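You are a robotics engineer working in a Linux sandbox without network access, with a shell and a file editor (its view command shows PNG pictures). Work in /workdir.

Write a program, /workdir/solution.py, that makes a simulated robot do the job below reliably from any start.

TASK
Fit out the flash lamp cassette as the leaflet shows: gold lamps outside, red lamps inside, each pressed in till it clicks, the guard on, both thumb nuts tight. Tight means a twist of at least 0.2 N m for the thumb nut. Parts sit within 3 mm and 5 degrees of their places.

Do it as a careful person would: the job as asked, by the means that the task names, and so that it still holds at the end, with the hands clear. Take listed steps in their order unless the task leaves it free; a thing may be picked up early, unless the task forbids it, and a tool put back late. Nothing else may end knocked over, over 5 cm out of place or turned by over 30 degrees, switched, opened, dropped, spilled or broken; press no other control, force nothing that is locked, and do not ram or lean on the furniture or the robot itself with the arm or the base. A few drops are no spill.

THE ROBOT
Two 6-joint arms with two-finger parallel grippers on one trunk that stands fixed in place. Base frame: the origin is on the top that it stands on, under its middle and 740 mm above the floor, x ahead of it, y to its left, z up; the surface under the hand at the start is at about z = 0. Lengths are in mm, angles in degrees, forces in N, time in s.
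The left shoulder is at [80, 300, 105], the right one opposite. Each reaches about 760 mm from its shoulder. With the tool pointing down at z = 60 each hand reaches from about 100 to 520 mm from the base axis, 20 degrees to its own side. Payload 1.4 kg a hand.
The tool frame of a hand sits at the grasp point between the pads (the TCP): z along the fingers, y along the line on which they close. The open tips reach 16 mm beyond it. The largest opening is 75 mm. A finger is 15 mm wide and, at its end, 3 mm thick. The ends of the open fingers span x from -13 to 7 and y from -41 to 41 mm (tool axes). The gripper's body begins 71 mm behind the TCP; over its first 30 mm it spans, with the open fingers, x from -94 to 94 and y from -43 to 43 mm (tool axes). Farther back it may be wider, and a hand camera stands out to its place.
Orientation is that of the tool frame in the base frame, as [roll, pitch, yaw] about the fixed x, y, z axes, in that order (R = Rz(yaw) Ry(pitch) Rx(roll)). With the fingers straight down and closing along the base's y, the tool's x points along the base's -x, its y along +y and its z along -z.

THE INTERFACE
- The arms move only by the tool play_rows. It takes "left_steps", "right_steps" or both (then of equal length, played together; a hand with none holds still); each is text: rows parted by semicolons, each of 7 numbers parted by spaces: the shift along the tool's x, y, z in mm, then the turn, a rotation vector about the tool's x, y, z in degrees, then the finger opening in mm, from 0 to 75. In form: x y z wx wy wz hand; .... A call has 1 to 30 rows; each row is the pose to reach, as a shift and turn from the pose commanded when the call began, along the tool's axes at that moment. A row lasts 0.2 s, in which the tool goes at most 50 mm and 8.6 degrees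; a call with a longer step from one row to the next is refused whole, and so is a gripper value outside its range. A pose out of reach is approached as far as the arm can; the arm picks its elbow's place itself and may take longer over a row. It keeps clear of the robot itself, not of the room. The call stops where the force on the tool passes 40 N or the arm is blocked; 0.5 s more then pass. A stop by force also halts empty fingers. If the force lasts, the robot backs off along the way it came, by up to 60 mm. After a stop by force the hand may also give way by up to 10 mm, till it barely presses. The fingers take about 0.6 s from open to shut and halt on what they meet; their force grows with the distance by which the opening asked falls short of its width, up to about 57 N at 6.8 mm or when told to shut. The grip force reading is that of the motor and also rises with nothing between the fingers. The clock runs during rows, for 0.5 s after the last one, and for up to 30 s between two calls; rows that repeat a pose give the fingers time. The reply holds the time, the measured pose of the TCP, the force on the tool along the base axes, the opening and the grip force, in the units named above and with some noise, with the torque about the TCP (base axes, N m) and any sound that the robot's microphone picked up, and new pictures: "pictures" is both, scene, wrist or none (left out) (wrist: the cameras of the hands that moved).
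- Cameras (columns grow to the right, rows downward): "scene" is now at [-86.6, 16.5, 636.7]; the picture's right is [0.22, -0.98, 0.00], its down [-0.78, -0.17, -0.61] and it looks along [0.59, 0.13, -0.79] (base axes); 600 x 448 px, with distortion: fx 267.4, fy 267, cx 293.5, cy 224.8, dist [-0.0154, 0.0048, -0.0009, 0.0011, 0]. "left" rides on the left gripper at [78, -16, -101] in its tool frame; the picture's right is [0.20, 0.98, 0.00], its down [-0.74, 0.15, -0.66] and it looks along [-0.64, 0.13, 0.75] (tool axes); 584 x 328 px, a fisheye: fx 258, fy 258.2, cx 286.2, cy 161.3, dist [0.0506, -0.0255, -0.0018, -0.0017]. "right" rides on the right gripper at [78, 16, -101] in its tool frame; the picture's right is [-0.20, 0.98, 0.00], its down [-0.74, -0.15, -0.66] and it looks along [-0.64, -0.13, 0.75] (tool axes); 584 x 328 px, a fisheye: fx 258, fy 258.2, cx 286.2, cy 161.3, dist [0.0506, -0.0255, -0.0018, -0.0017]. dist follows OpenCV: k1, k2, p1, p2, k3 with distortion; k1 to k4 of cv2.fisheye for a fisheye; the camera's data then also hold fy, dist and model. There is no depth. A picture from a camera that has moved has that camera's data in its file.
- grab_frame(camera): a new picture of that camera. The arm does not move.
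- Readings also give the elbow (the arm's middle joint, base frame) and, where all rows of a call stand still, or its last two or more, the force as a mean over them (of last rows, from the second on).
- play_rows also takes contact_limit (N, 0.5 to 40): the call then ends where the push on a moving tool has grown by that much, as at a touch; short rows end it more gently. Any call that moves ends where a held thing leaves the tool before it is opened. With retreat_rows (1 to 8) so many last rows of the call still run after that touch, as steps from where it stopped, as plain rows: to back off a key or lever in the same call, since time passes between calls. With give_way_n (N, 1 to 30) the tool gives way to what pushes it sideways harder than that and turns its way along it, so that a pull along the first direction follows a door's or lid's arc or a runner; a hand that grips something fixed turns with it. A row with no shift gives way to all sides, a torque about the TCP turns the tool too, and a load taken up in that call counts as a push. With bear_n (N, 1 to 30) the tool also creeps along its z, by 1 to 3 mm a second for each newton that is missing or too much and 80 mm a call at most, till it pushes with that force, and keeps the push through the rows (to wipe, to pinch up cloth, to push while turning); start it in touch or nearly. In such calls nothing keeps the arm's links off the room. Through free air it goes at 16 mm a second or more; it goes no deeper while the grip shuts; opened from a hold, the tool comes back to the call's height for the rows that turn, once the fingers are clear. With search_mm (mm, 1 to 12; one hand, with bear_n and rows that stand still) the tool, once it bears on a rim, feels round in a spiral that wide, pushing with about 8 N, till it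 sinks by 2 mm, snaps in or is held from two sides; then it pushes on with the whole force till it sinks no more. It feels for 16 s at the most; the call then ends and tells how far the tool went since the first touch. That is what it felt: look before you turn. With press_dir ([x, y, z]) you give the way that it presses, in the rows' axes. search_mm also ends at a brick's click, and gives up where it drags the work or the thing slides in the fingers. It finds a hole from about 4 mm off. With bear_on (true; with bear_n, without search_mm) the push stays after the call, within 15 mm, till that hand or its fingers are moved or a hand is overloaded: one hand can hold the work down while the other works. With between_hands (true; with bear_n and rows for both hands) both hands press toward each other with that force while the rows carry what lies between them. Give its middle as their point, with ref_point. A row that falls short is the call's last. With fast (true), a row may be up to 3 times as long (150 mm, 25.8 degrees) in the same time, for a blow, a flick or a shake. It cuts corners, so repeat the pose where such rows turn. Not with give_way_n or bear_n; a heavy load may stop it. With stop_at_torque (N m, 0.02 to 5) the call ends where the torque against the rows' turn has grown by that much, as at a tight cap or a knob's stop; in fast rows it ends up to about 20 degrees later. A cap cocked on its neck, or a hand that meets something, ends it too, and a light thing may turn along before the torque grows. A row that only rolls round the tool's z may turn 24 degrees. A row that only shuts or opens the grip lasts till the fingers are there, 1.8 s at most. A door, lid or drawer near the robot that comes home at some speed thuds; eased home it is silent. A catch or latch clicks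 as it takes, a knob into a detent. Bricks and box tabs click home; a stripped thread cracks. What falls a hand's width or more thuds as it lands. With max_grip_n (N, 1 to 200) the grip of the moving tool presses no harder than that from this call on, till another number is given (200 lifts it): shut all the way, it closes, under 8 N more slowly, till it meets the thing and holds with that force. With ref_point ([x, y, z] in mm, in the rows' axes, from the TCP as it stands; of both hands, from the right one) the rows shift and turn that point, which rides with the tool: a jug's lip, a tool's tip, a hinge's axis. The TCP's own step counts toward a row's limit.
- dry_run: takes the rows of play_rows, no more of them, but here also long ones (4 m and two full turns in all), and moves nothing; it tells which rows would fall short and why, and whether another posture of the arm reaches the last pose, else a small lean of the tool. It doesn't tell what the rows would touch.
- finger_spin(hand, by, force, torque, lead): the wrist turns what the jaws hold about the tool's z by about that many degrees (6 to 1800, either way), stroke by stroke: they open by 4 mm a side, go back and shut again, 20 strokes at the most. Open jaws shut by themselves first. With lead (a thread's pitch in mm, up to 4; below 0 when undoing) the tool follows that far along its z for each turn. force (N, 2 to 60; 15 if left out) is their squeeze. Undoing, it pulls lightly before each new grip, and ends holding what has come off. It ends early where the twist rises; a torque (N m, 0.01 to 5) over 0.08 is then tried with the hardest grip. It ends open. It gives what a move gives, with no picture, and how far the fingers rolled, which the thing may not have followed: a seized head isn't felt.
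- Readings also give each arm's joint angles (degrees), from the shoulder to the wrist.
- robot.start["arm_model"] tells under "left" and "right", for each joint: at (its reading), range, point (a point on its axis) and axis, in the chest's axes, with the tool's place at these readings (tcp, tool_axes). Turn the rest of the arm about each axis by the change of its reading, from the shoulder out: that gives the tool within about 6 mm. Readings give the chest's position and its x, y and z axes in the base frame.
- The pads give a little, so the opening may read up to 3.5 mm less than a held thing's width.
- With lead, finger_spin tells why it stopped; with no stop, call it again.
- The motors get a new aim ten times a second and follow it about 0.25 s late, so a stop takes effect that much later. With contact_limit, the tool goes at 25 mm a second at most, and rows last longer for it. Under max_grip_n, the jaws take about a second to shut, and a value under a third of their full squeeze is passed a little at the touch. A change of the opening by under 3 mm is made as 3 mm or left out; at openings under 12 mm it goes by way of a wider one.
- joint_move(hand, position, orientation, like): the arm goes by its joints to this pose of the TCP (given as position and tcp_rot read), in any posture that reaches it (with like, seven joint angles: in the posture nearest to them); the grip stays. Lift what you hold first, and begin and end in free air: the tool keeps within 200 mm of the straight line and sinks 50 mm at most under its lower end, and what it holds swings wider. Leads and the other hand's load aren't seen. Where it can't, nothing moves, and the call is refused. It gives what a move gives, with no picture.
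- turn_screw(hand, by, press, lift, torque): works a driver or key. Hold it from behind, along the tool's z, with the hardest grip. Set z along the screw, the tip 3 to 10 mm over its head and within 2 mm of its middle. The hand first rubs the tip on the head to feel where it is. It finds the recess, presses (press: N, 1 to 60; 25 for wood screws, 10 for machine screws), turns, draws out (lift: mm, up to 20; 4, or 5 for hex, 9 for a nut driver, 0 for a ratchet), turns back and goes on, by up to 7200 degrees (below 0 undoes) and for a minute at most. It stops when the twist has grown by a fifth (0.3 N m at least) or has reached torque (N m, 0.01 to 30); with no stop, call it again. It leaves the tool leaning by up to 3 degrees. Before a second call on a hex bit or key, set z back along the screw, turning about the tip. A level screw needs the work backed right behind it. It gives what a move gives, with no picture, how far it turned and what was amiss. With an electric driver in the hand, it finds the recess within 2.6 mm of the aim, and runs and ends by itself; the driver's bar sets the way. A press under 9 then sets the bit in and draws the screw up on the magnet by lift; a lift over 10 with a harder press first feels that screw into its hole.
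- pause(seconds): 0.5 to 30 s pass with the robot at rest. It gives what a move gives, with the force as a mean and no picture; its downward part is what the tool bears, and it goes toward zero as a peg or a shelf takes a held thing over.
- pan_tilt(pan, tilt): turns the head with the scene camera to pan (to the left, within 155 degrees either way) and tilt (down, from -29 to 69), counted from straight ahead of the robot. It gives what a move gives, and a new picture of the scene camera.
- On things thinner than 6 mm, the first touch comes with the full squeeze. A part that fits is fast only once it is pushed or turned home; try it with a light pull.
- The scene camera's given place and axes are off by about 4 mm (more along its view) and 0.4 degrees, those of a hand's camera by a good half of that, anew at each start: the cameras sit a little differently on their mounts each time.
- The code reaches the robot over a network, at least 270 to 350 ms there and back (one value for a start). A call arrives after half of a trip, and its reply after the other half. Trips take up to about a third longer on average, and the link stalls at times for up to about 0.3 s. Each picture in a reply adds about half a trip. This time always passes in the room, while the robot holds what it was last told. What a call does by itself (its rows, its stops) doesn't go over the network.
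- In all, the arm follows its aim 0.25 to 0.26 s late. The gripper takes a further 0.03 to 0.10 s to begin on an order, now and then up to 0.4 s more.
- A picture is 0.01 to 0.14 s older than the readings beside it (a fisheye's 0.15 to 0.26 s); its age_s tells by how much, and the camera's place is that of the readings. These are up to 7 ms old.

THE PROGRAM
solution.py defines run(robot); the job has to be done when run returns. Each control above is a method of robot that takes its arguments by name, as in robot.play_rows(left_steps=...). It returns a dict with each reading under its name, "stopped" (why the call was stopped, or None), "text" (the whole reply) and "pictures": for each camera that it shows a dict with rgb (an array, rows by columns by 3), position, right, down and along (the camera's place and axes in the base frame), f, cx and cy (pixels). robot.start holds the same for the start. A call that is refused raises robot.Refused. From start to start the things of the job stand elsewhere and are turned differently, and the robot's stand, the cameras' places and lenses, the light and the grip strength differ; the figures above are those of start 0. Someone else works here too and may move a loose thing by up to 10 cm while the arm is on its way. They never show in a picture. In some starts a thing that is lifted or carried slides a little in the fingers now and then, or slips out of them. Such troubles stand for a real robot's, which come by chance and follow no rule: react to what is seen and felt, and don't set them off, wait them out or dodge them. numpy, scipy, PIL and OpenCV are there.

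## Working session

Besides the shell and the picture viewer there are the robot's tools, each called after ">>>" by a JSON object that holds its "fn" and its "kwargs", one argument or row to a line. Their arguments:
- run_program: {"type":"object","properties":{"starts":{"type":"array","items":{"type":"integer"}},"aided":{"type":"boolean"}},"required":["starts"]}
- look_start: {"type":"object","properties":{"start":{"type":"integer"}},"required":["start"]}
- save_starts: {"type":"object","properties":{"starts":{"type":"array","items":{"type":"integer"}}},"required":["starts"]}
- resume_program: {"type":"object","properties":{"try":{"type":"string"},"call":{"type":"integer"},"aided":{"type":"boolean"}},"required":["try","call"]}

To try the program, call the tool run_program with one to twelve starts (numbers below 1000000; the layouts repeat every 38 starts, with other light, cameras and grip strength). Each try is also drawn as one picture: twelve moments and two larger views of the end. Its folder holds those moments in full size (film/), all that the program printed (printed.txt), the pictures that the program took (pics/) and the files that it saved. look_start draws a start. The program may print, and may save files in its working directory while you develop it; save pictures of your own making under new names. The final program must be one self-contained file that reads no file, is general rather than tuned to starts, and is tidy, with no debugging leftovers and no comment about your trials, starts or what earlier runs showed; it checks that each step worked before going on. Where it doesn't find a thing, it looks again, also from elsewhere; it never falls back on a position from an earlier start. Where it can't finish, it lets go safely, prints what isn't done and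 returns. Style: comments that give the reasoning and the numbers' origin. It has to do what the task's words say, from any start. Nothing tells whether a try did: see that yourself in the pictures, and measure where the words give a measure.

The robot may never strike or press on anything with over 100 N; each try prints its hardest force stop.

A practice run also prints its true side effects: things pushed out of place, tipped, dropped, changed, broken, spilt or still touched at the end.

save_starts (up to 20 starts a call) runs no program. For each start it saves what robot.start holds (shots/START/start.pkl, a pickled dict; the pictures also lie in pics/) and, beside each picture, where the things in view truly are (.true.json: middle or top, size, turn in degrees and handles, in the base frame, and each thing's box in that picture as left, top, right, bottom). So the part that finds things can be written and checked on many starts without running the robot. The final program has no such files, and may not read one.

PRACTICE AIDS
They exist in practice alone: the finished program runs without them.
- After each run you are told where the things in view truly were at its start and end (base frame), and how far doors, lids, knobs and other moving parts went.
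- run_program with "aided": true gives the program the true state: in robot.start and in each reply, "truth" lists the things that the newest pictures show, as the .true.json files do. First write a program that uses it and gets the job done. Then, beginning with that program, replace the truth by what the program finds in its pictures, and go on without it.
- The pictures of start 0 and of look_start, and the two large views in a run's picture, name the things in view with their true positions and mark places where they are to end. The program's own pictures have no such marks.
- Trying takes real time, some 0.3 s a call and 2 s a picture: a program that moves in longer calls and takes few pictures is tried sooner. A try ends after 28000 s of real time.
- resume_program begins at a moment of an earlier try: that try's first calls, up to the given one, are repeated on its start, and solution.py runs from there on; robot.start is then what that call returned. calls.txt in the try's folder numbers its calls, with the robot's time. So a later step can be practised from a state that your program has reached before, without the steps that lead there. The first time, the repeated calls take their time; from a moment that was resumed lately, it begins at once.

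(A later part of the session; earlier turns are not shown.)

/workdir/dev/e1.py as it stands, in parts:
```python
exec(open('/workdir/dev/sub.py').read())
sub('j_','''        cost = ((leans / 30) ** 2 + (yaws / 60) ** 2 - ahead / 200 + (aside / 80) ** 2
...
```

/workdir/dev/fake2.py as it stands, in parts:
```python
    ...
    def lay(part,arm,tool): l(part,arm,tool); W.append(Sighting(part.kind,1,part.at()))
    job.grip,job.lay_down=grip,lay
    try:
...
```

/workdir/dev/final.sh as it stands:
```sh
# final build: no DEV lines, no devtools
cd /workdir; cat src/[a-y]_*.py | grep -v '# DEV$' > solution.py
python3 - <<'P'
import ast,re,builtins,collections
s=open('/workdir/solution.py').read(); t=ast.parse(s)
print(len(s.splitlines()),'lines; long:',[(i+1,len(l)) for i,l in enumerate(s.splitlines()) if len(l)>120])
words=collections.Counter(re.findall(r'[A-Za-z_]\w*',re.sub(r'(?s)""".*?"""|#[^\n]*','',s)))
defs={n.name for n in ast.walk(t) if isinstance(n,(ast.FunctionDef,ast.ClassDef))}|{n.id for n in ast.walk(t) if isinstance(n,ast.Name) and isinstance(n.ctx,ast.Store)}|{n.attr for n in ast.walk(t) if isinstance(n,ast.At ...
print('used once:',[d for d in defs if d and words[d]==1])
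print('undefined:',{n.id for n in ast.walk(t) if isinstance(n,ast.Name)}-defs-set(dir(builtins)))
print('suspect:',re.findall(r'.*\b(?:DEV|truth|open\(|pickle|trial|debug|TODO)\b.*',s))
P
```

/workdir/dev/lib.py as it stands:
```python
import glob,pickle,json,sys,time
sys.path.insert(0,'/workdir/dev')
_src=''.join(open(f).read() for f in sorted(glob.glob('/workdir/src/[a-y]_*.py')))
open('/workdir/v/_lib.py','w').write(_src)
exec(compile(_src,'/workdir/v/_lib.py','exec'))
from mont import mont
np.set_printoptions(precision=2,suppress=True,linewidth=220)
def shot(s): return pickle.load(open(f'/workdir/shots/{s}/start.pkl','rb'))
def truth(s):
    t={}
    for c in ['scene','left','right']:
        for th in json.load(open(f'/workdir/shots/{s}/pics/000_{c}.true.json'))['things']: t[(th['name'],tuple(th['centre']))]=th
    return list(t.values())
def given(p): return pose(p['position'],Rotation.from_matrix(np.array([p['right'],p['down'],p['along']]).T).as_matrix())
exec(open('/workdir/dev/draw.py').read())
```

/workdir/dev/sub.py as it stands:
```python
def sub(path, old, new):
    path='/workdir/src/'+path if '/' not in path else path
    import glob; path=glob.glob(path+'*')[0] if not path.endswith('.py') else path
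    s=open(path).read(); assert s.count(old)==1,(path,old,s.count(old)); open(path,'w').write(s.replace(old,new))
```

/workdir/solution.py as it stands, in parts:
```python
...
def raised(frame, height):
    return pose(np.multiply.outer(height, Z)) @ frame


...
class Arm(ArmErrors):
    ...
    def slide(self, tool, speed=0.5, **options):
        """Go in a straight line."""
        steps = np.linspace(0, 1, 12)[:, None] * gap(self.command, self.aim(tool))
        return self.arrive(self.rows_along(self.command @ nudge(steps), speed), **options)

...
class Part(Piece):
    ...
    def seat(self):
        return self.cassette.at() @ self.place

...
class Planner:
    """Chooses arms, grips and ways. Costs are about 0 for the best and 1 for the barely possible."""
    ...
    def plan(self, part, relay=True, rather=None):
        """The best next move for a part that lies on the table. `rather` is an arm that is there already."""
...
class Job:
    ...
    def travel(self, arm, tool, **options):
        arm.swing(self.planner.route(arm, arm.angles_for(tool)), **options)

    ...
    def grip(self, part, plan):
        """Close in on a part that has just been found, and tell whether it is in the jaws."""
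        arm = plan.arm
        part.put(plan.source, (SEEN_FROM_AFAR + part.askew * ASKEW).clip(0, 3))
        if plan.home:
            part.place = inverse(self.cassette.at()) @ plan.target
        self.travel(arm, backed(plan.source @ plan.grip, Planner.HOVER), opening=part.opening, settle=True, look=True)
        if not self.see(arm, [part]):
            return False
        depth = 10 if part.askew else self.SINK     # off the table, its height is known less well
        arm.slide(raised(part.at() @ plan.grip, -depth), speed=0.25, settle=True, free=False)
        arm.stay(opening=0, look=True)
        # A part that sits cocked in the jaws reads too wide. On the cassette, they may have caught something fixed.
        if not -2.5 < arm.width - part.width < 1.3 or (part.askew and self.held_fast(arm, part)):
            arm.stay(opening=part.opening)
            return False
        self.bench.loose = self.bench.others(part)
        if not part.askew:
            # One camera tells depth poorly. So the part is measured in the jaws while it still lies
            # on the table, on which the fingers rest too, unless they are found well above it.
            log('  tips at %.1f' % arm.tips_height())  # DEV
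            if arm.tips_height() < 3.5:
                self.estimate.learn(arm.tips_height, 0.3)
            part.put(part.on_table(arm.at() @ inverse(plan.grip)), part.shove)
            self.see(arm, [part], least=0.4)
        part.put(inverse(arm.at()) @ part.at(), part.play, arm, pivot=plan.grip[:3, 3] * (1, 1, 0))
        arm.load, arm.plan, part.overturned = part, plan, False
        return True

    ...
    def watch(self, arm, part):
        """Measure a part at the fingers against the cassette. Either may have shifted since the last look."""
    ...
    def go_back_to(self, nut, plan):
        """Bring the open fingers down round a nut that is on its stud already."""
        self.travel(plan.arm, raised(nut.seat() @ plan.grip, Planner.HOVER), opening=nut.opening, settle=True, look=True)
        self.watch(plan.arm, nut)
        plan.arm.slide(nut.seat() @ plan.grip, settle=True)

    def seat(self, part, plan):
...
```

```bash
cd /workdir && OMP_NUM_THREADS=1 timeout 560 python3 dev/fake2.py 2>&1 | awk '{print $1,$2,$3,$4}' | tr '\n' ';'; echo; bash dev/final.sh
```

```text
Trying again: the thumb;Trying again: the thumb;Trying again: the thumb;Trying again: the thumb;Trying again: the thumb;Trying again: the thumb;Trying again: the thumb;Trying again: the thumb;Trying again: the thumb;Trying again: the thumb;Trying again: the thumb;Trying again: the thumb;Trying again: the thumb;Trying again: the thumb;Trying again: the thumb;Trying again: the thumb;Trying again: the thumb;Trying again: the thumb;Trying again: the thumb;Trying again: the thumb;0 the thumb nut;Trying again: the thumb;Trying again: the thumb;Trying again: the thumb;Trying again: the thumb;Trying again: the thumb;Trying again: the thumb;Trying again: the thumb;Trying again: the thumb;Trying again: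 the thumb;Trying again: the thumb;Trying again: the thumb;Trying again: the thumb;Trying again: the thumb;Trying again: the thumb;Trying again: the thumb;Trying again: the thumb;Trying again: the thumb;Trying again: the thumb;Trying again: the thumb;Trying again: the thumb;1 the thumb nut;Trying again: the thumb;Trying again: the thumb;Trying again: the thumb;Trying again: the thumb;Trying again: the thumb;Trying again: the thumb;Trying again: the thumb;Trying again: the thumb;Trying again: the thumb;Trying again: the thumb;Trying again: the thumb;Trying again: the thumb;Trying again: the thumb;Trying again: the thumb;Trying again: the thumb;Trying again: the thumb;Trying again: the thumb;Trying again: the thumb;Trying again: the thumb;Trying again: the thumb;2 the thumb nut;Trying again: the thumb;Trying again: the thumb;Trying again: the thumb;Trying again: the thumb;Trying again: the thumb;Trying again: the thumb;Trying again: the thumb;Trying again: the thumb;Trying again: the thumb;Trying again: the thumb;Trying again: the thumb;Trying again: the thumb;Trying again: the thumb;Trying again: the thumb;Trying again: the thumb;Trying again: the thumb;Trying again: the thumb;Trying again: the thumb;Trying again: the thumb;Trying again: the thumb;3 the thumb nut;Trying again: the thumb;Trying again: the thumb;Trying again: the thumb;Trying again: the thumb;Trying again: the thumb;Trying again: the thumb;Trying again: the thumb;Trying again: the thumb;Trying again: the thumb;Trying again: the thumb;Trying again: the thumb;Trying again: the thumb;Trying again: the thumb;Trying again: the thumb;Trying again: the thumb;Trying again: the thumb;Trying again: the thumb;Trying again: the thumb;Trying again: the thumb;Trying again: the thumb;4 the thumb nut;Trying again: the thumb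;Trying again: the thumb;Trying again: the thumb;Trying again: the thumb;Trying again: the thumb;Trying again: the thumb;Trying again: the thumb;Trying again: the thumb;Trying again: the thumb;Trying again: the thumb;Trying again: the thumb;Trying again: the thumb;Trying again: the thumb;Trying again: the thumb;Trying again: the thumb;Trying again: the thumb;Trying again: the thumb;Trying again: the thumb;Trying again: the thumb;Trying again: the thumb;5 the thumb nut;Trying again: the thumb;Trying again: the thumb;Trying again: the thumb;Trying again: the thumb;Trying again: the thumb;Trying again: the thumb;Trying again: the thumb;Trying again: the thumb;Trying again: the thumb;Trying again: the thumb;Trying again: the thumb;Trying again: the thumb;Trying again: the thumb;Trying again: the thumb;Trying again: the thumb;Trying again: the thumb;Trying again: the thumb;Trying again: the thumb;Trying again: the thumb;Trying again: the thumb;6 the thumb nut;Trying again: the thumb;Trying again: the thumb;Trying again: the thumb;Trying again: the thumb;Trying again: the thumb;Trying again: the thumb;Trying again: the thumb;Trying again: the thumb;Trying again: the thumb;Trying again: the thumb;Trying again: the thumb;Trying again: the thumb;Trying again: the thumb;Trying again: the thumb;Trying again: the thumb;Trying again: the thumb;Trying again: the thumb;Trying again: the thumb;Trying again: the thumb;Trying again: the thumb;7 the thumb nut;Trying again: the thumb;Trying again: the thumb;Trying again: the thumb;Trying again: the thumb;Trying again: the thumb;Trying again: the thumb;Trying again: the thumb;Trying again: the thumb;Trying again: the thumb;Trying again: the thumb;Trying again: the thumb;Trying again: the thumb;Trying again: the thumb;Trying again: the thumb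;Trying again: the thumb;Trying again: the thumb;Trying again: the thumb;Trying again: the thumb;Trying again: the thumb;Trying again: the thumb;8 the thumb nut;Trying again: the thumb;Trying again: the thumb;Trying again: the thumb;Trying again: the thumb;Trying again: the thumb;Trying again: the thumb;Trying again: the thumb;Trying again: the thumb;Trying again: the thumb;Trying again: the thumb;Trying again: the thumb;Trying again: the thumb;Trying again: the thumb;Trying again: the thumb;Trying again: the thumb;Trying again: the thumb;Trying again: the thumb;Trying again: the thumb;Trying again: the thumb;Trying again: the thumb;9 the thumb nut;Trying again: the thumb;Trying again: the thumb;Trying again: the thumb;Trying again: the thumb;Trying again: the thumb;Trying again: the thumb;Trying again: the thumb;Trying again: the thumb;Trying again: the thumb;Trying again: the thumb;Trying again: the thumb;Trying again: the thumb;Trying again: the thumb;Trying again: the thumb;Trying again: the thumb;Trying again: the thumb;Trying again: the thumb;Trying again: the thumb;Trying again: the thumb;Trying again: the thumb;10 the thumb nut;Trying again: the thumb;Trying again: the thumb;Trying again: the thumb;Trying again: the thumb;Trying again: the thumb;Trying again: the thumb;Trying again: the thumb;Trying again: the thumb;Trying again: the thumb;Trying again: the thumb;Trying again: the thumb;Trying again: the thumb;Trying again: the thumb;Trying again: the thumb;Trying again: the thumb;Trying again: the thumb;Trying again: the thumb;Trying again: the thumb;Trying again: the thumb;Trying again: the thumb;11 the thumb nut;Trying again: the thumb;Trying again: the thumb;Trying again: the thumb;Trying again: the thumb;Trying again: the thumb;Trying again: the thumb;Trying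 again: the thumb;Trying again: the thumb;Trying again: the thumb;Trying again: the thumb;Trying again: the thumb;Trying again: the thumb;Trying again: the thumb;Trying again: the thumb;Trying again: the thumb;Trying again: the thumb;Trying again: the thumb;Trying again: the thumb;Trying again: the thumb;Trying again: the thumb;12 the thumb nut;Trying again: the thumb;Trying again: the thumb;Trying again: the thumb;Trying again: the thumb;Trying again: the thumb;Trying again: the thumb;Trying again: the thumb;Trying again: the thumb;Trying again: the thumb;Trying again: the thumb;Trying again: the thumb;Trying again: the thumb;Trying again: the thumb;Trying again: the thumb;Trying again: the thumb;Trying again: the thumb;Trying again: the thumb;Trying again: the thumb;Trying again: the thumb;Trying again: the thumb;13 the thumb nut;Trying again: the thumb;Trying again: the thumb;Trying again: the thumb;Trying again: the thumb;Trying again: the thumb;Trying again: the thumb;Trying again: the thumb;Trying again: the thumb;Trying again: the thumb;Trying again: the thumb;Trying again: the thumb;Trying again: the thumb;Trying again: the thumb;Trying again: the thumb;Trying again: the thumb;Trying again: the thumb;Trying again: the thumb;Trying again: the thumb;Trying again: the thumb;Trying again: the thumb;14 the thumb nut;Trying again: the thumb;Trying again: the thumb;Trying again: the thumb;Trying again: the thumb;Trying again: the thumb;Trying again: the thumb;Trying again: the thumb;Trying again: the thumb;Trying again: the thumb;Trying again: the thumb;Trying again: the thumb;Trying again: the thumb;Trying again: the thumb;Trying again: the thumb;Trying again: the thumb;Trying again: the thumb;Trying again: the thumb;Trying again: the thumb;Trying again: the thumb;Trying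 again: the thumb;15 the thumb nut;Trying again: the thumb;Trying again: the thumb;Trying again: the thumb;Trying again: the thumb;Trying again: the thumb;Trying again: the thumb;Trying again: the thumb;Trying again: the thumb;Trying again: the thumb;Trying again: the thumb;Trying again: the thumb;Trying again: the thumb;Trying again: the thumb;Trying again: the thumb;Trying again: the thumb;Trying again: the thumb;Trying again: the thumb;Trying again: the thumb;Trying again: the thumb;Trying again: the thumb;16 the thumb nut;Trying again: the thumb;Trying again: the thumb;Trying again: the thumb;Trying again: the thumb;Trying again: the thumb;Trying again: the thumb;Trying again: the thumb;Trying again: the thumb;Trying again: the thumb;Trying again: the thumb;Trying again: the thumb;Trying again: the thumb;Trying again: the thumb;Trying again: the thumb;Trying again: the thumb;Trying again: the thumb;Trying again: the thumb;Trying again: the thumb;Trying again: the thumb;Trying again: the thumb;17 the thumb nut;Trying again: the thumb;Trying again: the thumb;Trying again: the thumb;Trying again: the thumb;Trying again: the thumb;Trying again: the thumb;Trying again: the thumb;Trying again: the thumb;Trying again: the thumb;Trying again: the thumb;Trying again: the thumb;Trying again: the thumb;Trying again: the thumb;Trying again: the thumb;Trying again: the thumb;Trying again: the thumb;Trying again: the thumb;Trying again: the thumb;Trying again: the thumb;Trying again: the thumb;18 the thumb nut;Trying again: the thumb;Trying again: the thumb;Trying again: the thumb;Trying again: the thumb;Trying again: the thumb;Trying again: the thumb;Trying again: the thumb;Trying again: the thumb;Trying again: the thumb;Trying again: the thumb;Trying again: the thumb;Trying again: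 the thumb;Trying again: the thumb;Trying again: the thumb;Trying again: the thumb;Trying again: the thumb;Trying again: the thumb;Trying again: the thumb;Trying again: the thumb;Trying again: the thumb;19 the thumb nut;Trying again: the thumb;Trying again: the thumb;Trying again: the thumb;Trying again: the thumb;Trying again: the thumb;Trying again: the thumb;Trying again: the thumb;Trying again: the thumb;Trying again: the thumb;Trying again: the thumb;Trying again: the thumb;Trying again: the thumb;Trying again: the thumb;Trying again: the thumb;Trying again: the thumb;Trying again: the thumb;Trying again: the thumb;Trying again: the thumb;Trying again: the thumb;Trying again: the thumb;20 the thumb nut;Trying again: the thumb;Trying again: the thumb;Trying again: the thumb;Trying again: the thumb;Trying again: the thumb;Trying again: the thumb;Trying again: the thumb;Trying again: the thumb;Trying again: the thumb;Trying again: the thumb;Trying again: the thumb;Trying again: the thumb;Trying again: the thumb;Trying again: the thumb;Trying again: the thumb;Trying again: the thumb;Trying again: the thumb;Trying again: the thumb;Trying again: the thumb;Trying again: the thumb;21 the thumb nut;Trying again: the thumb;Trying again: the thumb;Trying again: the thumb;Trying again: the thumb;Trying again: the thumb;Trying again: the thumb;Trying again: the thumb;Trying again: the thumb;Trying again: the thumb;Trying again: the thumb;Trying again: the thumb;Trying again: the thumb;Trying again: the thumb;Trying again: the thumb;Trying again: the thumb;Trying again: the thumb;Trying again: the thumb;Trying again: the thumb;Trying again: the thumb;Trying again: the thumb;22 the thumb nut;Trying again: the thumb;Trying again: the thumb;Trying again: the thumb;Trying again: the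 thumb;Trying again: the thumb;Trying again: the thumb;Trying again: the thumb;Trying again: the thumb;Trying again: the thumb;Trying again: the thumb;Trying again: the thumb;Trying again: the thumb;Trying again: the thumb;Trying again: the thumb;Trying again: the thumb;Trying again: the thumb;Trying again: the thumb;Trying again: the thumb;Trying again: the thumb;Trying again: the thumb;23 the thumb nut;Trying again: the thumb;Trying again: the thumb;Trying again: the thumb;Trying again: the thumb;Trying again: the thumb;Trying again: the thumb;Trying again: the thumb;Trying again: the thumb;Trying again: the thumb;Trying again: the thumb;Trying again: the thumb;Trying again: the thumb;Trying again: the thumb;Trying again: the thumb;Trying again: the thumb;Trying again: the thumb;Trying again: the thumb;Trying again: the thumb;Trying again: the thumb;Trying again: the thumb;24 the thumb nut;Trying again: the thumb;Trying again: the thumb;Trying again: the thumb;Trying again: the thumb;Trying again: the thumb;Trying again: the thumb;Trying again: the thumb;Trying again: the thumb;Trying again: the thumb;Trying again: the thumb;Trying again: the thumb;Trying again: the thumb;Trying again: the thumb;Trying again: the thumb;Trying again: the thumb;Trying again: the thumb;Trying again: the thumb;Trying again: the thumb;Trying again: the thumb;Trying again: the thumb;25 the thumb nut;Trying again: the thumb;Trying again: the thumb;Trying again: the thumb;Trying again: the thumb;Trying again: the thumb;Trying again: the thumb;Trying again: the thumb;Trying again: the thumb;Trying again: the thumb;Trying again: the thumb;Trying again: the thumb;Trying again: the thumb;Trying again: the thumb;Trying again: the thumb;Trying again: the thumb;Trying again: the thumb;Trying again: the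 thumb;Trying again: the thumb;Trying again: the thumb;Trying again: the thumb;26 the thumb nut;Trying again: the thumb;Trying again: the thumb;Trying again: the thumb;Trying again: the thumb;Trying again: the thumb;Trying again: the thumb;Trying again: the thumb;Trying again: the thumb;Trying again: the thumb;Trying again: the thumb;Trying again: the thumb;Trying again: the thumb;Trying again: the thumb;Trying again: the thumb;Trying again: the thumb;Trying again: the thumb;Trying again: the thumb;Trying again: the thumb;Trying again: the thumb;Trying again: the thumb;27 the thumb nut;Trying again: the thumb;Trying again: the thumb;Trying again: the thumb;Trying again: the thumb;Trying again: the thumb;Trying again: the thumb;Trying again: the thumb;Trying again: the thumb;Trying again: the thumb;Trying again: the thumb;Trying again: the thumb;Trying again: the thumb;Trying again: the thumb;Trying again: the thumb;Trying again: the thumb;Trying again: the thumb;Trying again: the thumb;Trying again: the thumb;Trying again: the thumb;Trying again: the thumb;28 the thumb nut;Trying again: the thumb;Trying again: the thumb;Trying again: the thumb;Trying again: the thumb;Trying again: the thumb;Trying again: the thumb;Trying again: the thumb;Trying again: the thumb;Trying again: the thumb;Trying again: the thumb;Trying again: the thumb;Trying again: the thumb;Trying again: the thumb;Trying again: the thumb;Trying again: the thumb;Trying again: the thumb;Trying again: the thumb;Trying again: the thumb;Trying again: the thumb;Trying again: the thumb;29 the thumb nut;Trying again: the thumb;Trying again: the thumb;Trying again: the thumb;Trying again: the thumb;Trying again: the thumb;Trying again: the thumb;Trying again: the thumb;Trying again: the thumb;Trying again: the thumb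;Trying again: the thumb;Trying again: the thumb;Trying again: the thumb;Trying again: the thumb;Trying again: the thumb;Trying again: the thumb;Trying again: the thumb;Trying again: the thumb;Trying again: the thumb;Trying again: the thumb;Trying again: the thumb;30 the thumb nut;Trying again: the thumb;Trying again: the thumb;Trying again: the thumb;Trying again: the thumb;Trying again: the thumb;Trying again: the thumb;Trying again: the thumb;Trying again: the thumb;Trying again: the thumb;Trying again: the thumb;Trying again: the thumb;Trying again: the thumb;Trying again: the thumb;Trying again: the thumb;Trying again: the thumb;Trying again: the thumb;Trying again: the thumb;Trying again: the thumb;Trying again: the thumb;Trying again: the thumb;31 the thumb nut;Trying again: the thumb;Trying again: the thumb;Trying again: the thumb;Trying again: the thumb;Trying again: the thumb;Trying again: the thumb;Trying again: the thumb;Trying again: the thumb;Trying again: the thumb;Trying again: the thumb;Trying again: the thumb;Trying again: the thumb;Trying again: the thumb;Trying again: the thumb;Trying again: the thumb;Trying again: the thumb;Trying again: the thumb;Trying again: the thumb;Trying again: the thumb;Trying again: the thumb;32 the thumb nut;Trying again: the thumb;Trying again: the thumb;Trying again: the thumb;Trying again: the thumb;Trying again: the thumb;Trying again: the thumb;Trying again: the thumb;Trying again: the thumb;Trying again: the thumb;Trying again: the thumb;Trying again: the thumb;Trying again: the thumb;Trying again: the thumb;Trying again: the thumb;Trying again: the thumb;Trying again: the thumb;Trying again: the thumb;Trying again: the thumb;Trying again: the thumb;Trying again: the thumb;33 the thumb nut;Trying again: the thumb;Trying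 again: the thumb;Trying again: the thumb;Trying again: the thumb;Trying again: the thumb;Trying again: the thumb;Trying again: the thumb;Trying again: the thumb;Trying again: the thumb;Trying again: the thumb;Trying again: the thumb;Trying again: the thumb;Trying again: the thumb;Trying again: the thumb;Trying again: the thumb;Trying again: the thumb;Trying again: the thumb;Trying again: the thumb;Trying again: the thumb;Trying again: the thumb;34 the thumb nut;Trying again: the thumb;Trying again: the thumb;Trying again: the thumb;Trying again: the thumb;Trying again: the thumb;Trying again: the thumb;Trying again: the thumb;Trying again: the thumb;Trying again: the thumb;Trying again: the thumb;Trying again: the thumb;Trying again: the thumb;Trying again: the thumb;Trying again: the thumb;Trying again: the thumb;Trying again: the thumb;Trying again: the thumb;Trying again: the thumb;Trying again: the thumb;Trying again: the thumb;35 the thumb nut;Trying again: the thumb;Trying again: the thumb;Trying again: the thumb;Trying again: the thumb;Trying again: the thumb;Trying again: the thumb;Trying again: the thumb;Trying again: the thumb;Trying again: the thumb;Trying again: the thumb;Trying again: the thumb;Trying again: the thumb;Trying again: the thumb;Trying again: the thumb;Trying again: the thumb;Trying again: the thumb;Trying again: the thumb;Trying again: the thumb;Trying again: the thumb;Trying again: the thumb;36 the thumb nut;Trying again: the thumb;Trying again: the thumb;Trying again: the thumb;Trying again: the thumb;Trying again: the thumb;Trying again: the thumb;Trying again: the thumb;Trying again: the thumb;Trying again: the thumb;Trying again: the thumb;Trying again: the thumb;Trying again: the thumb;Trying again: the thumb;Trying again: the thumb;Trying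 again: the thumb;Trying again: the thumb;Trying again: the thumb;Trying again: the thumb;Trying again: the thumb;Trying again: the thumb;37 the thumb nut;
1950 lines; long: [(1878, 121)]
used once: ['run']
undefined: set()
suspect: []
```

```bash
cd /workdir && sed -i 's/    job.grip,job.lay_down=grip,lay/    job.grip,job.lay_down=grip,lay; job.held_fast=lambda arm,part:part.kind=="nut" and f.turned>0/' dev/fake2.py && python3 - <<'E'
exec(open('/workdir/dev/sub.py').read())
sub('k_', '''        self.travel(plan.arm, raised(nut.seat() @ plan.grip, Planner.HOVER), opening=nut.opening, settle=True, look=True)
        self.watch(plan.arm, nut)
        plan.arm.slide(nut.seat() @ plan.grip, settle=True)
''', '''        arm = plan.arm
        self.travel(arm, raised(nut.seat() @ plan.grip, Planner.HOVER), opening=nut.opening, settle=True, look=True)
        self.watch(arm, nut)
        arm.slide(nut.seat() @ plan.grip, settle=True)
''')
E
OMP_NUM_THREADS=1 timeout 560 python3 dev/fake2.py > v/fake.txt 2>&1; grep -c " ok " v/fake.txt; grep -v " ok " v/fake.txt | head -5 | cut -c1-200; bash dev/final.sh; cp solution.py v/final_044.py; rm -rf v/src_044; cp -r src v/src_044
```

```text
38
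1951 lines; long: []
used once: ['run']
undefined: set()
suspect: []
```

>>> {"fn": "run_program", "kwargs": {
  "starts": [310,311,312,313,314,315,316,317,318,319,320,321],
  "aided": false
}}

```text
start 310: the program ran to its end; ended at 900 s after 299 calls; force stops 0; side effects: none; picture: runs/044_start310/film.png
truly, at the start (base frame, mm): lamp cassette middle [409.0, 8.0, 27.0], turned 175.0 degrees; lamp guard middle [327.0, 367.0, 10.0], turned 78.0 degrees; quartz lamp middle [140.0, -76.0, 9.0], turned -72.0 degrees; quartz lamp middle [217.0, -404.0, 9.0], turned 69.0 degrees; quartz lamp middle [328.0, -272.0, 9.0], turned -78.0 degrees; quartz lamp middle [571.0, -320.0, 9.0], turned -49.0 degrees; quartz lamp middle [468.0, -307.0, 9.0], turned -91.0 degrees; thumb nut middle [327.0, 165.0, 9.0], turned 67.0 degrees; thumb nut middle [168.0, 84.0, 9.0], turned 19.0 degrees; terminal block middle [666.0, 559.0, 12.0], turned 95.0 degrees; leaflet middle [685.0, 27.0, 133.0], turned -94.0 degrees; terminal block middle [666.0, -558.0, 12.0], turned 98.0 degrees; terminal block middle [718.0, -550.0, 12.0], turned 91.0 degrees; terminal block middle [719.0, 565.0, 12.0], turned 92.0 degrees; parts bin middle [719.0, 560.0, 38.0], turned -86.0 degrees; parts bin middle [719.0, -560.0, 38.0], turned -86.0 degrees
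truly, at the end (base frame, mm): lamp cassette middle [408.0, 9.0, 27.0], turned 175.0 degrees; lamp guard middle [408.0, 8.0, 50.0], turned -5.0 degrees; quartz lamp middle [416.0, 84.0, 24.0], turned -5.0 degrees; quartz lamp middle [405.0, -29.0, 24.0], turned 175.0 degrees; quartz lamp middle [408.0, 9.0, 24.0], turned 175.0 degrees; quartz lamp middle [412.0, 46.0, 24.0], turned -5.0 degrees; quartz lamp middle [401.0, -67.0, 24.0], turned 175.0 degrees; thumb nut middle [533.0, -3.0, 53.0], turned 72.0 degrees; thumb nut middle [284.0, 20.0, 53.0], turned 59.0 degrees; terminal block middle [666.0, -558.0, 12.0], turned 98.0 degrees; terminal block middle [666.0, 559.0, 12.0], turned 95.0 degrees
The cassette is fitted out.

start 311: the program ran to its end; ended at 853 s after 281 calls; force stops 0; side effects: none; picture: runs/044_start311/film.png
truly, at the start (base frame, mm): lamp cassette middle [369.0, 220.0, 27.0], turned -6.0 degrees; lamp guard middle [407.0, 594.0, 10.0], turned 81.0 degrees; quartz lamp middle [342.0, -150.0, 9.0], turned -88.0 degrees; quartz lamp middle [107.0, -109.0, 9.0], turned -11.0 degrees; quartz lamp middle [436.0, -114.0, 9.0], turned -90.0 degrees; quartz lamp middle [546.0, 66.0, 9.0], turned -89.0 degrees; quartz lamp middle [597.0, -190.0, 9.0], turned -140.0 degrees; thumb nut middle [249.0, 598.0, 9.0], turned -135.0 degrees; thumb nut middle [145.0, 260.0, 9.0], turned 45.0 degrees; terminal block middle [666.0, -358.0, 12.0], turned 98.0 degrees; leaflet middle [698.0, 164.0, 133.0], turned -88.0 degrees; terminal block middle [718.0, -350.0, 12.0], turned 91.0 degrees; parts bin middle [719.0, -360.0, 38.0], turned -86.0 degrees; terminal block middle [770.0, -366.0, 12.0], turned 97.0 degrees
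truly, at the end (base frame, mm): lamp cassette middle [369.0, 221.0, 27.0], turned -6.0 degrees; lamp guard middle [370.0, 221.0, 50.0], turned -6.0 degrees; quartz lamp middle [377.0, 296.0, 24.0], turned -6.0 degrees; quartz lamp middle [369.0, 221.0, 24.0], turned -6.0 degrees; quartz lamp middle [373.0, 258.0, 24.0], turned -6.0 degrees; quartz lamp middle [365.0, 183.0, 24.0], turned -6.0 degrees; quartz lamp middle [361.0, 145.0, 24.0], turned 174.0 degrees; thumb nut middle [493.0, 208.0, 53.0], turned -67.0 degrees; thumb nut middle [245.0, 233.0, 53.0], turned 103.0 degrees
The cassette is fitted out.

start 312: the program ran to its end; ended at 821 s after 285 calls; force stops 0; side effects: none; picture: runs/044_start312/film.png
truly, at the start (base frame, mm): lamp cassette middle [399.0, 184.0, 27.0], turned -90.0 degrees; lamp guard middle [396.0, 488.0, 10.0], turned -98.0 degrees; quartz lamp middle [344.0, -82.0, 9.0], turned -86.0 degrees; quartz lamp middle [115.0, -95.0, 9.0], turned -170.0 degrees; quartz lamp middle [390.0, -100.0, 9.0], turned -89.0 degrees; quartz lamp middle [528.0, -108.0, 9.0], turned -73.0 degrees; quartz lamp middle [441.0, -108.0, 9.0], turned 80.0 degrees; thumb nut middle [141.0, 225.0, 9.0], turned 46.0 degrees; thumb nut middle [224.0, 393.0, 9.0], turned -53.0 degrees; terminal block middle [666.0, -358.0, 12.0], turned 98.0 degrees; leaflet middle [685.0, 131.0, 133.0], turned -89.0 degrees; terminal block middle [718.0, -350.0, 12.0], turned 91.0 degrees; parts bin middle [719.0, -360.0, 38.0], turned -86.0 degrees; terminal block middle [770.0, -366.0, 12.0], turned 97.0 degrees
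truly, at the end (base frame, mm): lamp cassette middle [399.0, 184.0, 27.0], turned -89.0 degrees; lamp guard middle [399.0, 183.0, 50.0], turned -89.0 degrees; quartz lamp middle [475.0, 184.0, 24.0], turned -90.0 degrees; quartz lamp middle [399.0, 184.0, 24.0], turned -90.0 degrees; quartz lamp middle [437.0, 184.0, 24.0], turned -90.0 degrees; quartz lamp middle [361.0, 183.0, 24.0], turned -89.0 degrees; quartz lamp middle [323.0, 183.0, 24.0], turned 91.0 degrees; thumb nut middle [398.0, 309.0, 53.0], turned 112.0 degrees; thumb nut middle [400.0, 59.0, 53.0], turned -4.0 degrees
Trying again: the guard has slipped out of the fingers.
The cassette is fitted out.

start 313: the program ran to its end; ended at 827 s after 272 calls; force stops 0; side effects: none; picture: runs/044_start313/film.png
truly, at the start (base frame, mm): lamp cassette middle [324.0, 226.0, 27.0], turned 79.0 degrees; lamp guard middle [389.0, 593.0, 10.0], turned -87.0 degrees; quartz lamp middle [122.0, -4.0, 9.0], turned -69.0 degrees; quartz lamp middle [70.0, -168.0, 9.0], turned 163.0 degrees; quartz lamp middle [278.0, -183.0, 9.0], turned -75.0 degrees; quartz lamp middle [552.0, -226.0, 9.0], turned -99.0 degrees; quartz lamp middle [351.0, -98.0, 9.0], turned -95.0 degrees; thumb nut middle [91.0, 142.0, 9.0], turned 78.0 degrees; thumb nut middle [137.0, 453.0, 9.0], turned 61.0 degrees; terminal block middle [616.0, -408.0, 12.0], turned 98.0 degrees; leaflet middle [644.0, 160.0, 133.0], turned -87.0 degrees; terminal block middle [668.0, -400.0, 12.0], turned 91.0 degrees; parts bin middle [669.0, -410.0, 38.0], turned -86.0 degrees
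truly, at the end (base frame, mm): lamp cassette middle [324.0, 226.0, 27.0], turned 79.0 degrees; lamp guard middle [325.0, 227.0, 50.0], turned -101.0 degrees; quartz lamp middle [399.0, 211.0, 24.0], turned 79.0 degrees; quartz lamp middle [324.0, 226.0, 24.0], turned 79.0 degrees; quartz lamp middle [361.0, 219.0, 24.0], turned 79.0 degrees; quartz lamp middle [287.0, 234.0, 24.0], turned -101.0 degrees; quartz lamp middle [250.0, 241.0, 24.0], turned -101.0 degrees; thumb nut middle [300.0, 104.0, 53.0], turned 147.0 degrees; thumb nut middle [349.0, 349.0, 53.0], turned 134.0 degrees; terminal block middle [616.0, -408.0, 12.0], turned 98.0 degrees; terminal block middle [616.0, 709.0, 12.0], turned 95.0 degrees
The cassette is fitted out.

start 314: the program ran to its end; ended at 1017 s after 349 calls; force stops 0; side effects: none; picture: runs/044_start314/film.png
truly, at the start (base frame, mm): lamp cassette middle [365.0, 18.0, 27.0], turned -88.0 degrees; lamp guard middle [428.0, 371.0, 10.0], turned -90.0 degrees; quartz lamp middle [315.0, -324.0, 9.0], turned 77.0 degrees; quartz lamp middle [150.0, 67.0, 9.0], turned 85.0 degrees; quartz lamp middle [399.0, -282.0, 9.0], turned -94.0 degrees; quartz lamp middle [658.0, -238.0, 9.0], turned -150.0 degrees; quartz lamp middle [486.0, -278.0, 9.0], turned -114.0 degrees; thumb nut middle [197.0, 342.0, 9.0], turned 147.0 degrees; leaflet middle [674.0, 115.0, 133.0], turned -86.0 degrees; terminal block middle [666.0, -508.0, 12.0], turned 98.0 degrees; terminal block middle [718.0, -500.0, 12.0], turned 91.0 degrees; parts bin middle [719.0, -510.0, 38.0], turned -86.0 degrees
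truly, at the end (base frame, mm): lamp cassette middle [365.0, 18.0, 27.0], turned -88.0 degrees; lamp guard middle [366.0, 18.0, 50.0], turned -88.0 degrees; quartz lamp middle [441.0, 20.0, 24.0], turned 92.0 degrees; quartz lamp middle [365.0, 18.0, 24.0], turned 91.0 degrees; quartz lamp middle [403.0, 19.0, 24.0], turned -88.0 degrees; quartz lamp middle [327.0, 17.0, 24.0], turned -88.0 degrees; quartz lamp middle [289.0, 16.0, 24.0], turned -88.0 degrees; thumb nut middle [362.0, 143.0, 53.0], turned 163.0 degrees; thumb nut middle [369.0, -107.0, 53.0], turned -177.0 degrees
Trying again: the thumb nut has not caught the thread.
The cassette is fitted out.

start 315: the program ran to its end; ended at 823 s after 271 calls; force stops 0; side effects: none; picture: runs/044_start315/film.png
truly, at the start (base frame, mm): lamp cassette middle [270.0, -145.0, 27.0], turned 179.0 degrees; lamp guard middle [415.0, 203.0, 10.0], turned 87.0 degrees; quartz lamp middle [285.0, -372.0, 9.0], turned -162.0 degrees; quartz lamp middle [148.0, -521.0, 9.0], turned 44.0 degrees; quartz lamp middle [484.0, -250.0, 9.0], turned 99.0 degrees; quartz lamp middle [509.0, -562.0, 9.0], turned 118.0 degrees; quartz lamp middle [383.0, -571.0, 9.0], turned -70.0 degrees; thumb nut middle [524.0, 23.0, 9.0], turned 97.0 degrees; thumb nut middle [478.0, -36.0, 9.0], turned -25.0 degrees; terminal block middle [666.0, 359.0, 12.0], turned 95.0 degrees; leaflet middle [713.0, -296.0, 133.0], turned -87.0 degrees; terminal block middle [719.0, 365.0, 12.0], turned 92.0 degrees; parts bin middle [719.0, 360.0, 38.0], turned -86.0 degrees; terminal block middle [769.0, 372.0, 12.0], turned 97.0 degrees
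truly, at the end (base frame, mm): lamp cassette middle [270.0, -145.0, 27.0], turned 179.0 degrees; lamp guard middle [270.0, -144.0, 50.0], turned -1.0 degrees; quartz lamp middle [271.0, -69.0, 24.0], turned 179.0 degrees; quartz lamp middle [270.0, -107.0, 24.0], turned 179.0 degrees; quartz lamp middle [269.0, -183.0, 24.0], turned -1.0 degrees; quartz lamp middle [270.0, -145.0, 24.0], turned 179.0 degrees; quartz lamp middle [269.0, -221.0, 24.0], turned -1.0 degrees; thumb nut middle [395.0, -146.0, 53.0], turned 171.0 degrees; thumb nut middle [145.0, -143.0, 53.0], turned -159.0 degrees
The cassette is fitted out.

start 316: the program ran to its end; ended at 860 s after 345 calls; force stops 0; side effects: none; picture: runs/044_start316/film.png
truly, at the start (base frame, mm): lamp cassette middle [328.0, 115.0, 27.0], turned 90.0 degrees; lamp guard middle [341.0, 446.0, 10.0], turned -23.0 degrees; quartz lamp middle [226.0, -300.0, 9.0], turned -48.0 degrees; quartz lamp middle [284.0, -70.0, 9.0], turned -6.0 degrees; quartz lamp middle [373.0, -250.0, 9.0], turned -75.0 degrees; quartz lamp middle [570.0, -218.0, 9.0], turned 55.0 degrees; quartz lamp middle [456.0, -164.0, 9.0], turned -94.0 degrees; thumb nut middle [109.0, 175.0, 9.0], turned 13.0 degrees; thumb nut middle [123.0, 44.0, 9.0], turned 94.0 degrees; leaflet middle [676.0, 174.0, 133.0], turned -90.0 degrees; parts bin middle [719.0, -460.0, 38.0], turned -86.0 degrees
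truly, at the end (base frame, mm): lamp cassette middle [327.0, 115.0, 27.0], turned 90.0 degrees; lamp guard middle [328.0, 114.0, 50.0], turned -90.0 degrees; quartz lamp middle [403.0, 115.0, 24.0], turned 90.0 degrees; quartz lamp middle [327.0, 115.0, 24.0], turned -90.0 degrees; quartz lamp middle [365.0, 115.0, 24.0], turned 90.0 degrees; quartz lamp middle [289.0, 115.0, 24.0], turned 90.0 degrees; quartz lamp middle [251.0, 115.0, 24.0], turned -90.0 degrees; thumb nut middle [327.0, 240.0, 53.0], turned 109.0 degrees; thumb nut middle [328.0, -10.0, 53.0], turned 99.0 degrees; terminal block middle [666.0, -458.0, 12.0], turned 98.0 degrees
The cassette is fitted out.

start 317: the program ran to its end; ended at 944 s after 309 calls; force stops 0; side effects: none; picture: runs/044_start317/film.png
truly, at the start (base frame, mm): lamp cassette middle [390.0, -11.0, 27.0], turned -171.0 degrees; lamp guard middle [428.0, 286.0, 10.0], turned -88.0 degrees; quartz lamp middle [169.0, -51.0, 9.0], turned -67.0 degrees; quartz lamp middle [191.0, -305.0, 9.0], turned 113.0 degrees; quartz lamp middle [351.0, -279.0, 9.0], turned 96.0 degrees; quartz lamp middle [564.0, -353.0, 9.0], turned 132.0 degrees; quartz lamp middle [461.0, -339.0, 9.0], turned -90.0 degrees; thumb nut middle [252.0, 144.0, 9.0], turned 179.0 degrees; thumb nut middle [196.0, 224.0, 9.0], turned -177.0 degrees; terminal block middle [666.0, -558.0, 12.0], turned 98.0 degrees; terminal block middle [666.0, 559.0, 12.0], turned 95.0 degrees; leaflet middle [699.0, -19.0, 133.0], turned -97.0 degrees; terminal block middle [718.0, -550.0, 12.0], turned 91.0 degrees; terminal block middle [719.0, 565.0, 12.0], turned 92.0 degrees; parts bin middle [719.0, -560.0, 38.0], turned -86.0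 degrees; parts bin middle [719.0, 560.0, 38.0], turned -86.0 degrees
truly, at the end (base frame, mm): lamp cassette middle [390.0, -11.0, 27.0], turned -171.0 degrees; lamp guard middle [390.0, -10.0, 50.0], turned -171.0 degrees; quartz lamp middle [401.0, -86.0, 24.0], turned -171.0 degrees; quartz lamp middle [390.0, -11.0, 24.0], turned -171.0 degrees; quartz lamp middle [396.0, -48.0, 24.0], turned 9.0 degrees; quartz lamp middle [384.0, 27.0, 24.0], turned -171.0 degrees; quartz lamp middle [379.0, 64.0, 24.0], turned -171.0 degrees; thumb nut middle [514.0, 8.0, 53.0], turned -144.0 degrees; thumb nut middle [266.0, -30.0, 53.0], turned -63.0 degrees
The cassette is fitted out.

start 318: the program ran to its end; ended at 814 s after 272 calls; force stops 0; side effects: none; picture: runs/044_start318/film.png
truly, at the start (base frame, mm): lamp cassette middle [385.0, 21.0, 27.0], turned -85.0 degrees; lamp guard middle [309.0, 326.0, 10.0], turned -90.0 degrees; quartz lamp middle [332.0, -329.0, 9.0], turned -97.0 degrees; quartz lamp middle [191.0, -415.0, 9.0], turned 46.0 degrees; quartz lamp middle [392.0, -274.0, 9.0], turned -89.0 degrees; quartz lamp middle [495.0, -363.0, 9.0], turned -91.0 degrees; quartz lamp middle [549.0, -265.0, 9.0], turned -94.0 degrees; thumb nut middle [133.0, 93.0, 9.0], turned 3.0 degrees; thumb nut middle [215.0, 70.0, 9.0], turned -171.0 degrees; terminal block middle [666.0, -558.0, 12.0], turned 98.0 degrees; terminal block middle [666.0, 559.0, 12.0], turned 95.0 degrees; leaflet middle [696.0, 1.0, 133.0], turned -89.0 degrees; terminal block middle [718.0, -550.0, 12.0], turned 91.0 degrees; parts bin middle [719.0, -560.0, 38.0], turned -86.0 degrees; terminal block middle [719.0, 565.0, 12.0], turned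 92.0 degrees; parts bin middle [719.0, 560.0, 38.0], turned -86.0 degrees
truly, at the end (base frame, mm): lamp cassette middle [385.0, 21.0, 27.0], turned -85.0 degrees; lamp guard middle [386.0, 20.0, 50.0], turned -85.0 degrees; quartz lamp middle [461.0, 27.0, 24.0], turned -85.0 degrees; quartz lamp middle [347.0, 18.0, 24.0], turned 95.0 degrees; quartz lamp middle [385.0, 21.0, 24.0], turned -85.0 degrees; quartz lamp middle [423.0, 24.0, 24.0], turned 95.0 degrees; quartz lamp middle [309.0, 15.0, 24.0], turned -85.0 degrees; thumb nut middle [395.0, -104.0, 53.0], turned 120.0 degrees; thumb nut middle [375.0, 146.0, 53.0], turned -29.0 degrees
The cassette is fitted out.

start 319: the program ran to its end; ended at 831 s after 274 calls; force stops 0; side effects: none; picture: runs/044_start319/film.png
truly, at the start (base frame, mm): lamp cassette middle [395.0, 97.0, 27.0], turned -86.0 degrees; lamp guard middle [301.0, 471.0, 10.0], turned -98.0 degrees; quartz lamp middle [328.0, -236.0, 9.0], turned -90.0 degrees; quartz lamp middle [192.0, -79.0, 9.0], turned 114.0 degrees; quartz lamp middle [588.0, -126.0, 9.0], turned -86.0 degrees; quartz lamp middle [513.0, -243.0, 9.0], turned -85.0 degrees; quartz lamp middle [403.0, -216.0, 9.0], turned 100.0 degrees; thumb nut middle [175.0, 129.0, 9.0], turned 135.0 degrees; thumb nut middle [144.0, 203.0, 9.0], turned -151.0 degrees; parts bin middle [719.0, -460.0, 38.0], turned -86.0 degrees; leaflet middle [735.0, 111.0, 133.0], turned -90.0 degrees
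truly, at the end (base frame, mm): lamp cassette middle [395.0, 97.0, 27.0], turned -86.0 degrees; lamp guard middle [394.0, 96.0, 50.0], turned -86.0 degrees; quartz lamp middle [470.0, 102.0, 24.0], turned -86.0 degrees; quartz lamp middle [395.0, 97.0, 24.0], turned 94.0 degrees; quartz lamp middle [357.0, 94.0, 24.0], turned -86.0 degrees; quartz lamp middle [432.0, 99.0, 24.0], turned -86.0 degrees; quartz lamp middle [319.0, 91.0, 24.0], turned 94.0 degrees; thumb nut middle [403.0, -28.0, 53.0], turned -125.0 degrees; thumb nut middle [386.0, 221.0, 53.0], turned -80.0 degrees
The cassette is fitted out.

start 320: the program ran to its end; ended at 855 s after 286 calls; force stops 0; side effects: none; picture: runs/044_start320/film.png
truly, at the start (base frame, mm): lamp cassette middle [386.0, 213.0, 27.0], turned -78.0 degrees; lamp guard middle [434.0, 539.0, 10.0], turned 82.0 degrees; quartz lamp middle [325.0, -91.0, 9.0], turned -93.0 degrees; quartz lamp middle [109.0, 7.0, 9.0], turned -89.0 degrees; quartz lamp middle [377.0, -177.0, 9.0], turned -84.0 degrees; quartz lamp middle [550.0, -75.0, 9.0], turned 108.0 degrees; quartz lamp middle [444.0, -114.0, 9.0], turned -87.0 degrees; thumb nut middle [153.0, 303.0, 9.0], turned 58.0 degrees; thumb nut middle [224.0, 45.0, 9.0], turned -101.0 degrees; terminal block middle [666.0, -358.0, 12.0], turned 98.0 degrees; leaflet middle [706.0, 295.0, 133.0], turned -82.0 degrees; terminal block middle [718.0, -350.0, 12.0], turned 91.0 degrees; parts bin middle [719.0, -360.0, 38.0], turned -86.0 degrees; terminal block middle [770.0, -366.0, 12.0], turned 97.0 degrees
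truly, at the end (base frame, mm): lamp cassette middle [386.0, 213.0, 27.0], turned -78.0 degrees; lamp guard middle [385.0, 212.0, 50.0], turned 102.0 degrees; quartz lamp middle [460.0, 229.0, 24.0], turned -78.0 degrees; quartz lamp middle [386.0, 213.0, 24.0], turned -78.0 degrees; quartz lamp middle [423.0, 221.0, 24.0], turned -78.0 degrees; quartz lamp middle [349.0, 205.0, 24.0], turned 103.0 degrees; quartz lamp middle [312.0, 197.0, 24.0], turned -77.0 degrees; thumb nut middle [359.0, 335.0, 53.0], turned 102.0 degrees; thumb nut middle [413.0, 91.0, 53.0], turned -58.0 degrees
The cassette is fitted out.

start 321: the program ran to its end; ended at 903 s after 384 calls; force stops 0; side effects: none; picture: runs/044_start321/film.png
truly, at the start (base frame, mm): lamp cassette middle [259.0, -47.0, 27.0], turned -178.0 degrees; lamp guard middle [418.0, 340.0, 10.0], turned -108.0 degrees; quartz lamp middle [433.0, -305.0, 9.0], turned -86.0 degrees; quartz lamp middle [192.0, -371.0, 9.0], turned 126.0 degrees; quartz lamp middle [321.0, -326.0, 9.0], turned -77.0 degrees; quartz lamp middle [641.0, -254.0, 9.0], turned -113.0 degrees; quartz lamp middle [488.0, -1.0, 9.0], turned -79.0 degrees; thumb nut middle [215.0, 382.0, 9.0], turned 152.0 degrees; thumb nut middle [156.0, 112.0, 9.0], turned 131.0 degrees; leaflet middle [691.0, 118.0, 133.0], turned -86.0 degrees; terminal block middle [666.0, 559.0, 12.0], turned 95.0 degrees; terminal block middle [666.0, -558.0, 12.0], turned 98.0 degrees; terminal block middle [718.0, -550.0, 12.0], turned 91.0 degrees; terminal block middle [719.0, 565.0, 12.0], turned 92.0 degrees; parts bin middle [719.0, 560.0, 38.0], turned -86.0 degrees; parts bin middle [719.0, -560.0, 38.0], turned -86.0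 degrees
truly, at the end (base frame, mm): lamp cassette middle [259.0, -47.0, 27.0], turned -178.0 degrees; lamp guard middle [259.0, -47.0, 50.0], turned -178.0 degrees; quartz lamp middle [261.0, -123.0, 24.0], turned -178.0 degrees; quartz lamp middle [259.0, -47.0, 24.0], turned -178.0 degrees; quartz lamp middle [260.0, -85.0, 24.0], turned 2.0 degrees; quartz lamp middle [258.0, -9.0, 24.0], turned -178.0 degrees; quartz lamp middle [257.0, 29.0, 24.0], turned 2.0 degrees; thumb nut middle [134.0, -51.0, 53.0], turned 69.0 degrees; thumb nut middle [384.0, -43.0, 53.0], turned 59.0 degrees; terminal block middle [666.0, 559.0, 12.0], turned 95.0 degrees; terminal block middle [666.0, -558.0, 12.0], turned 98.0 degrees
The cassette is fitted out.
```

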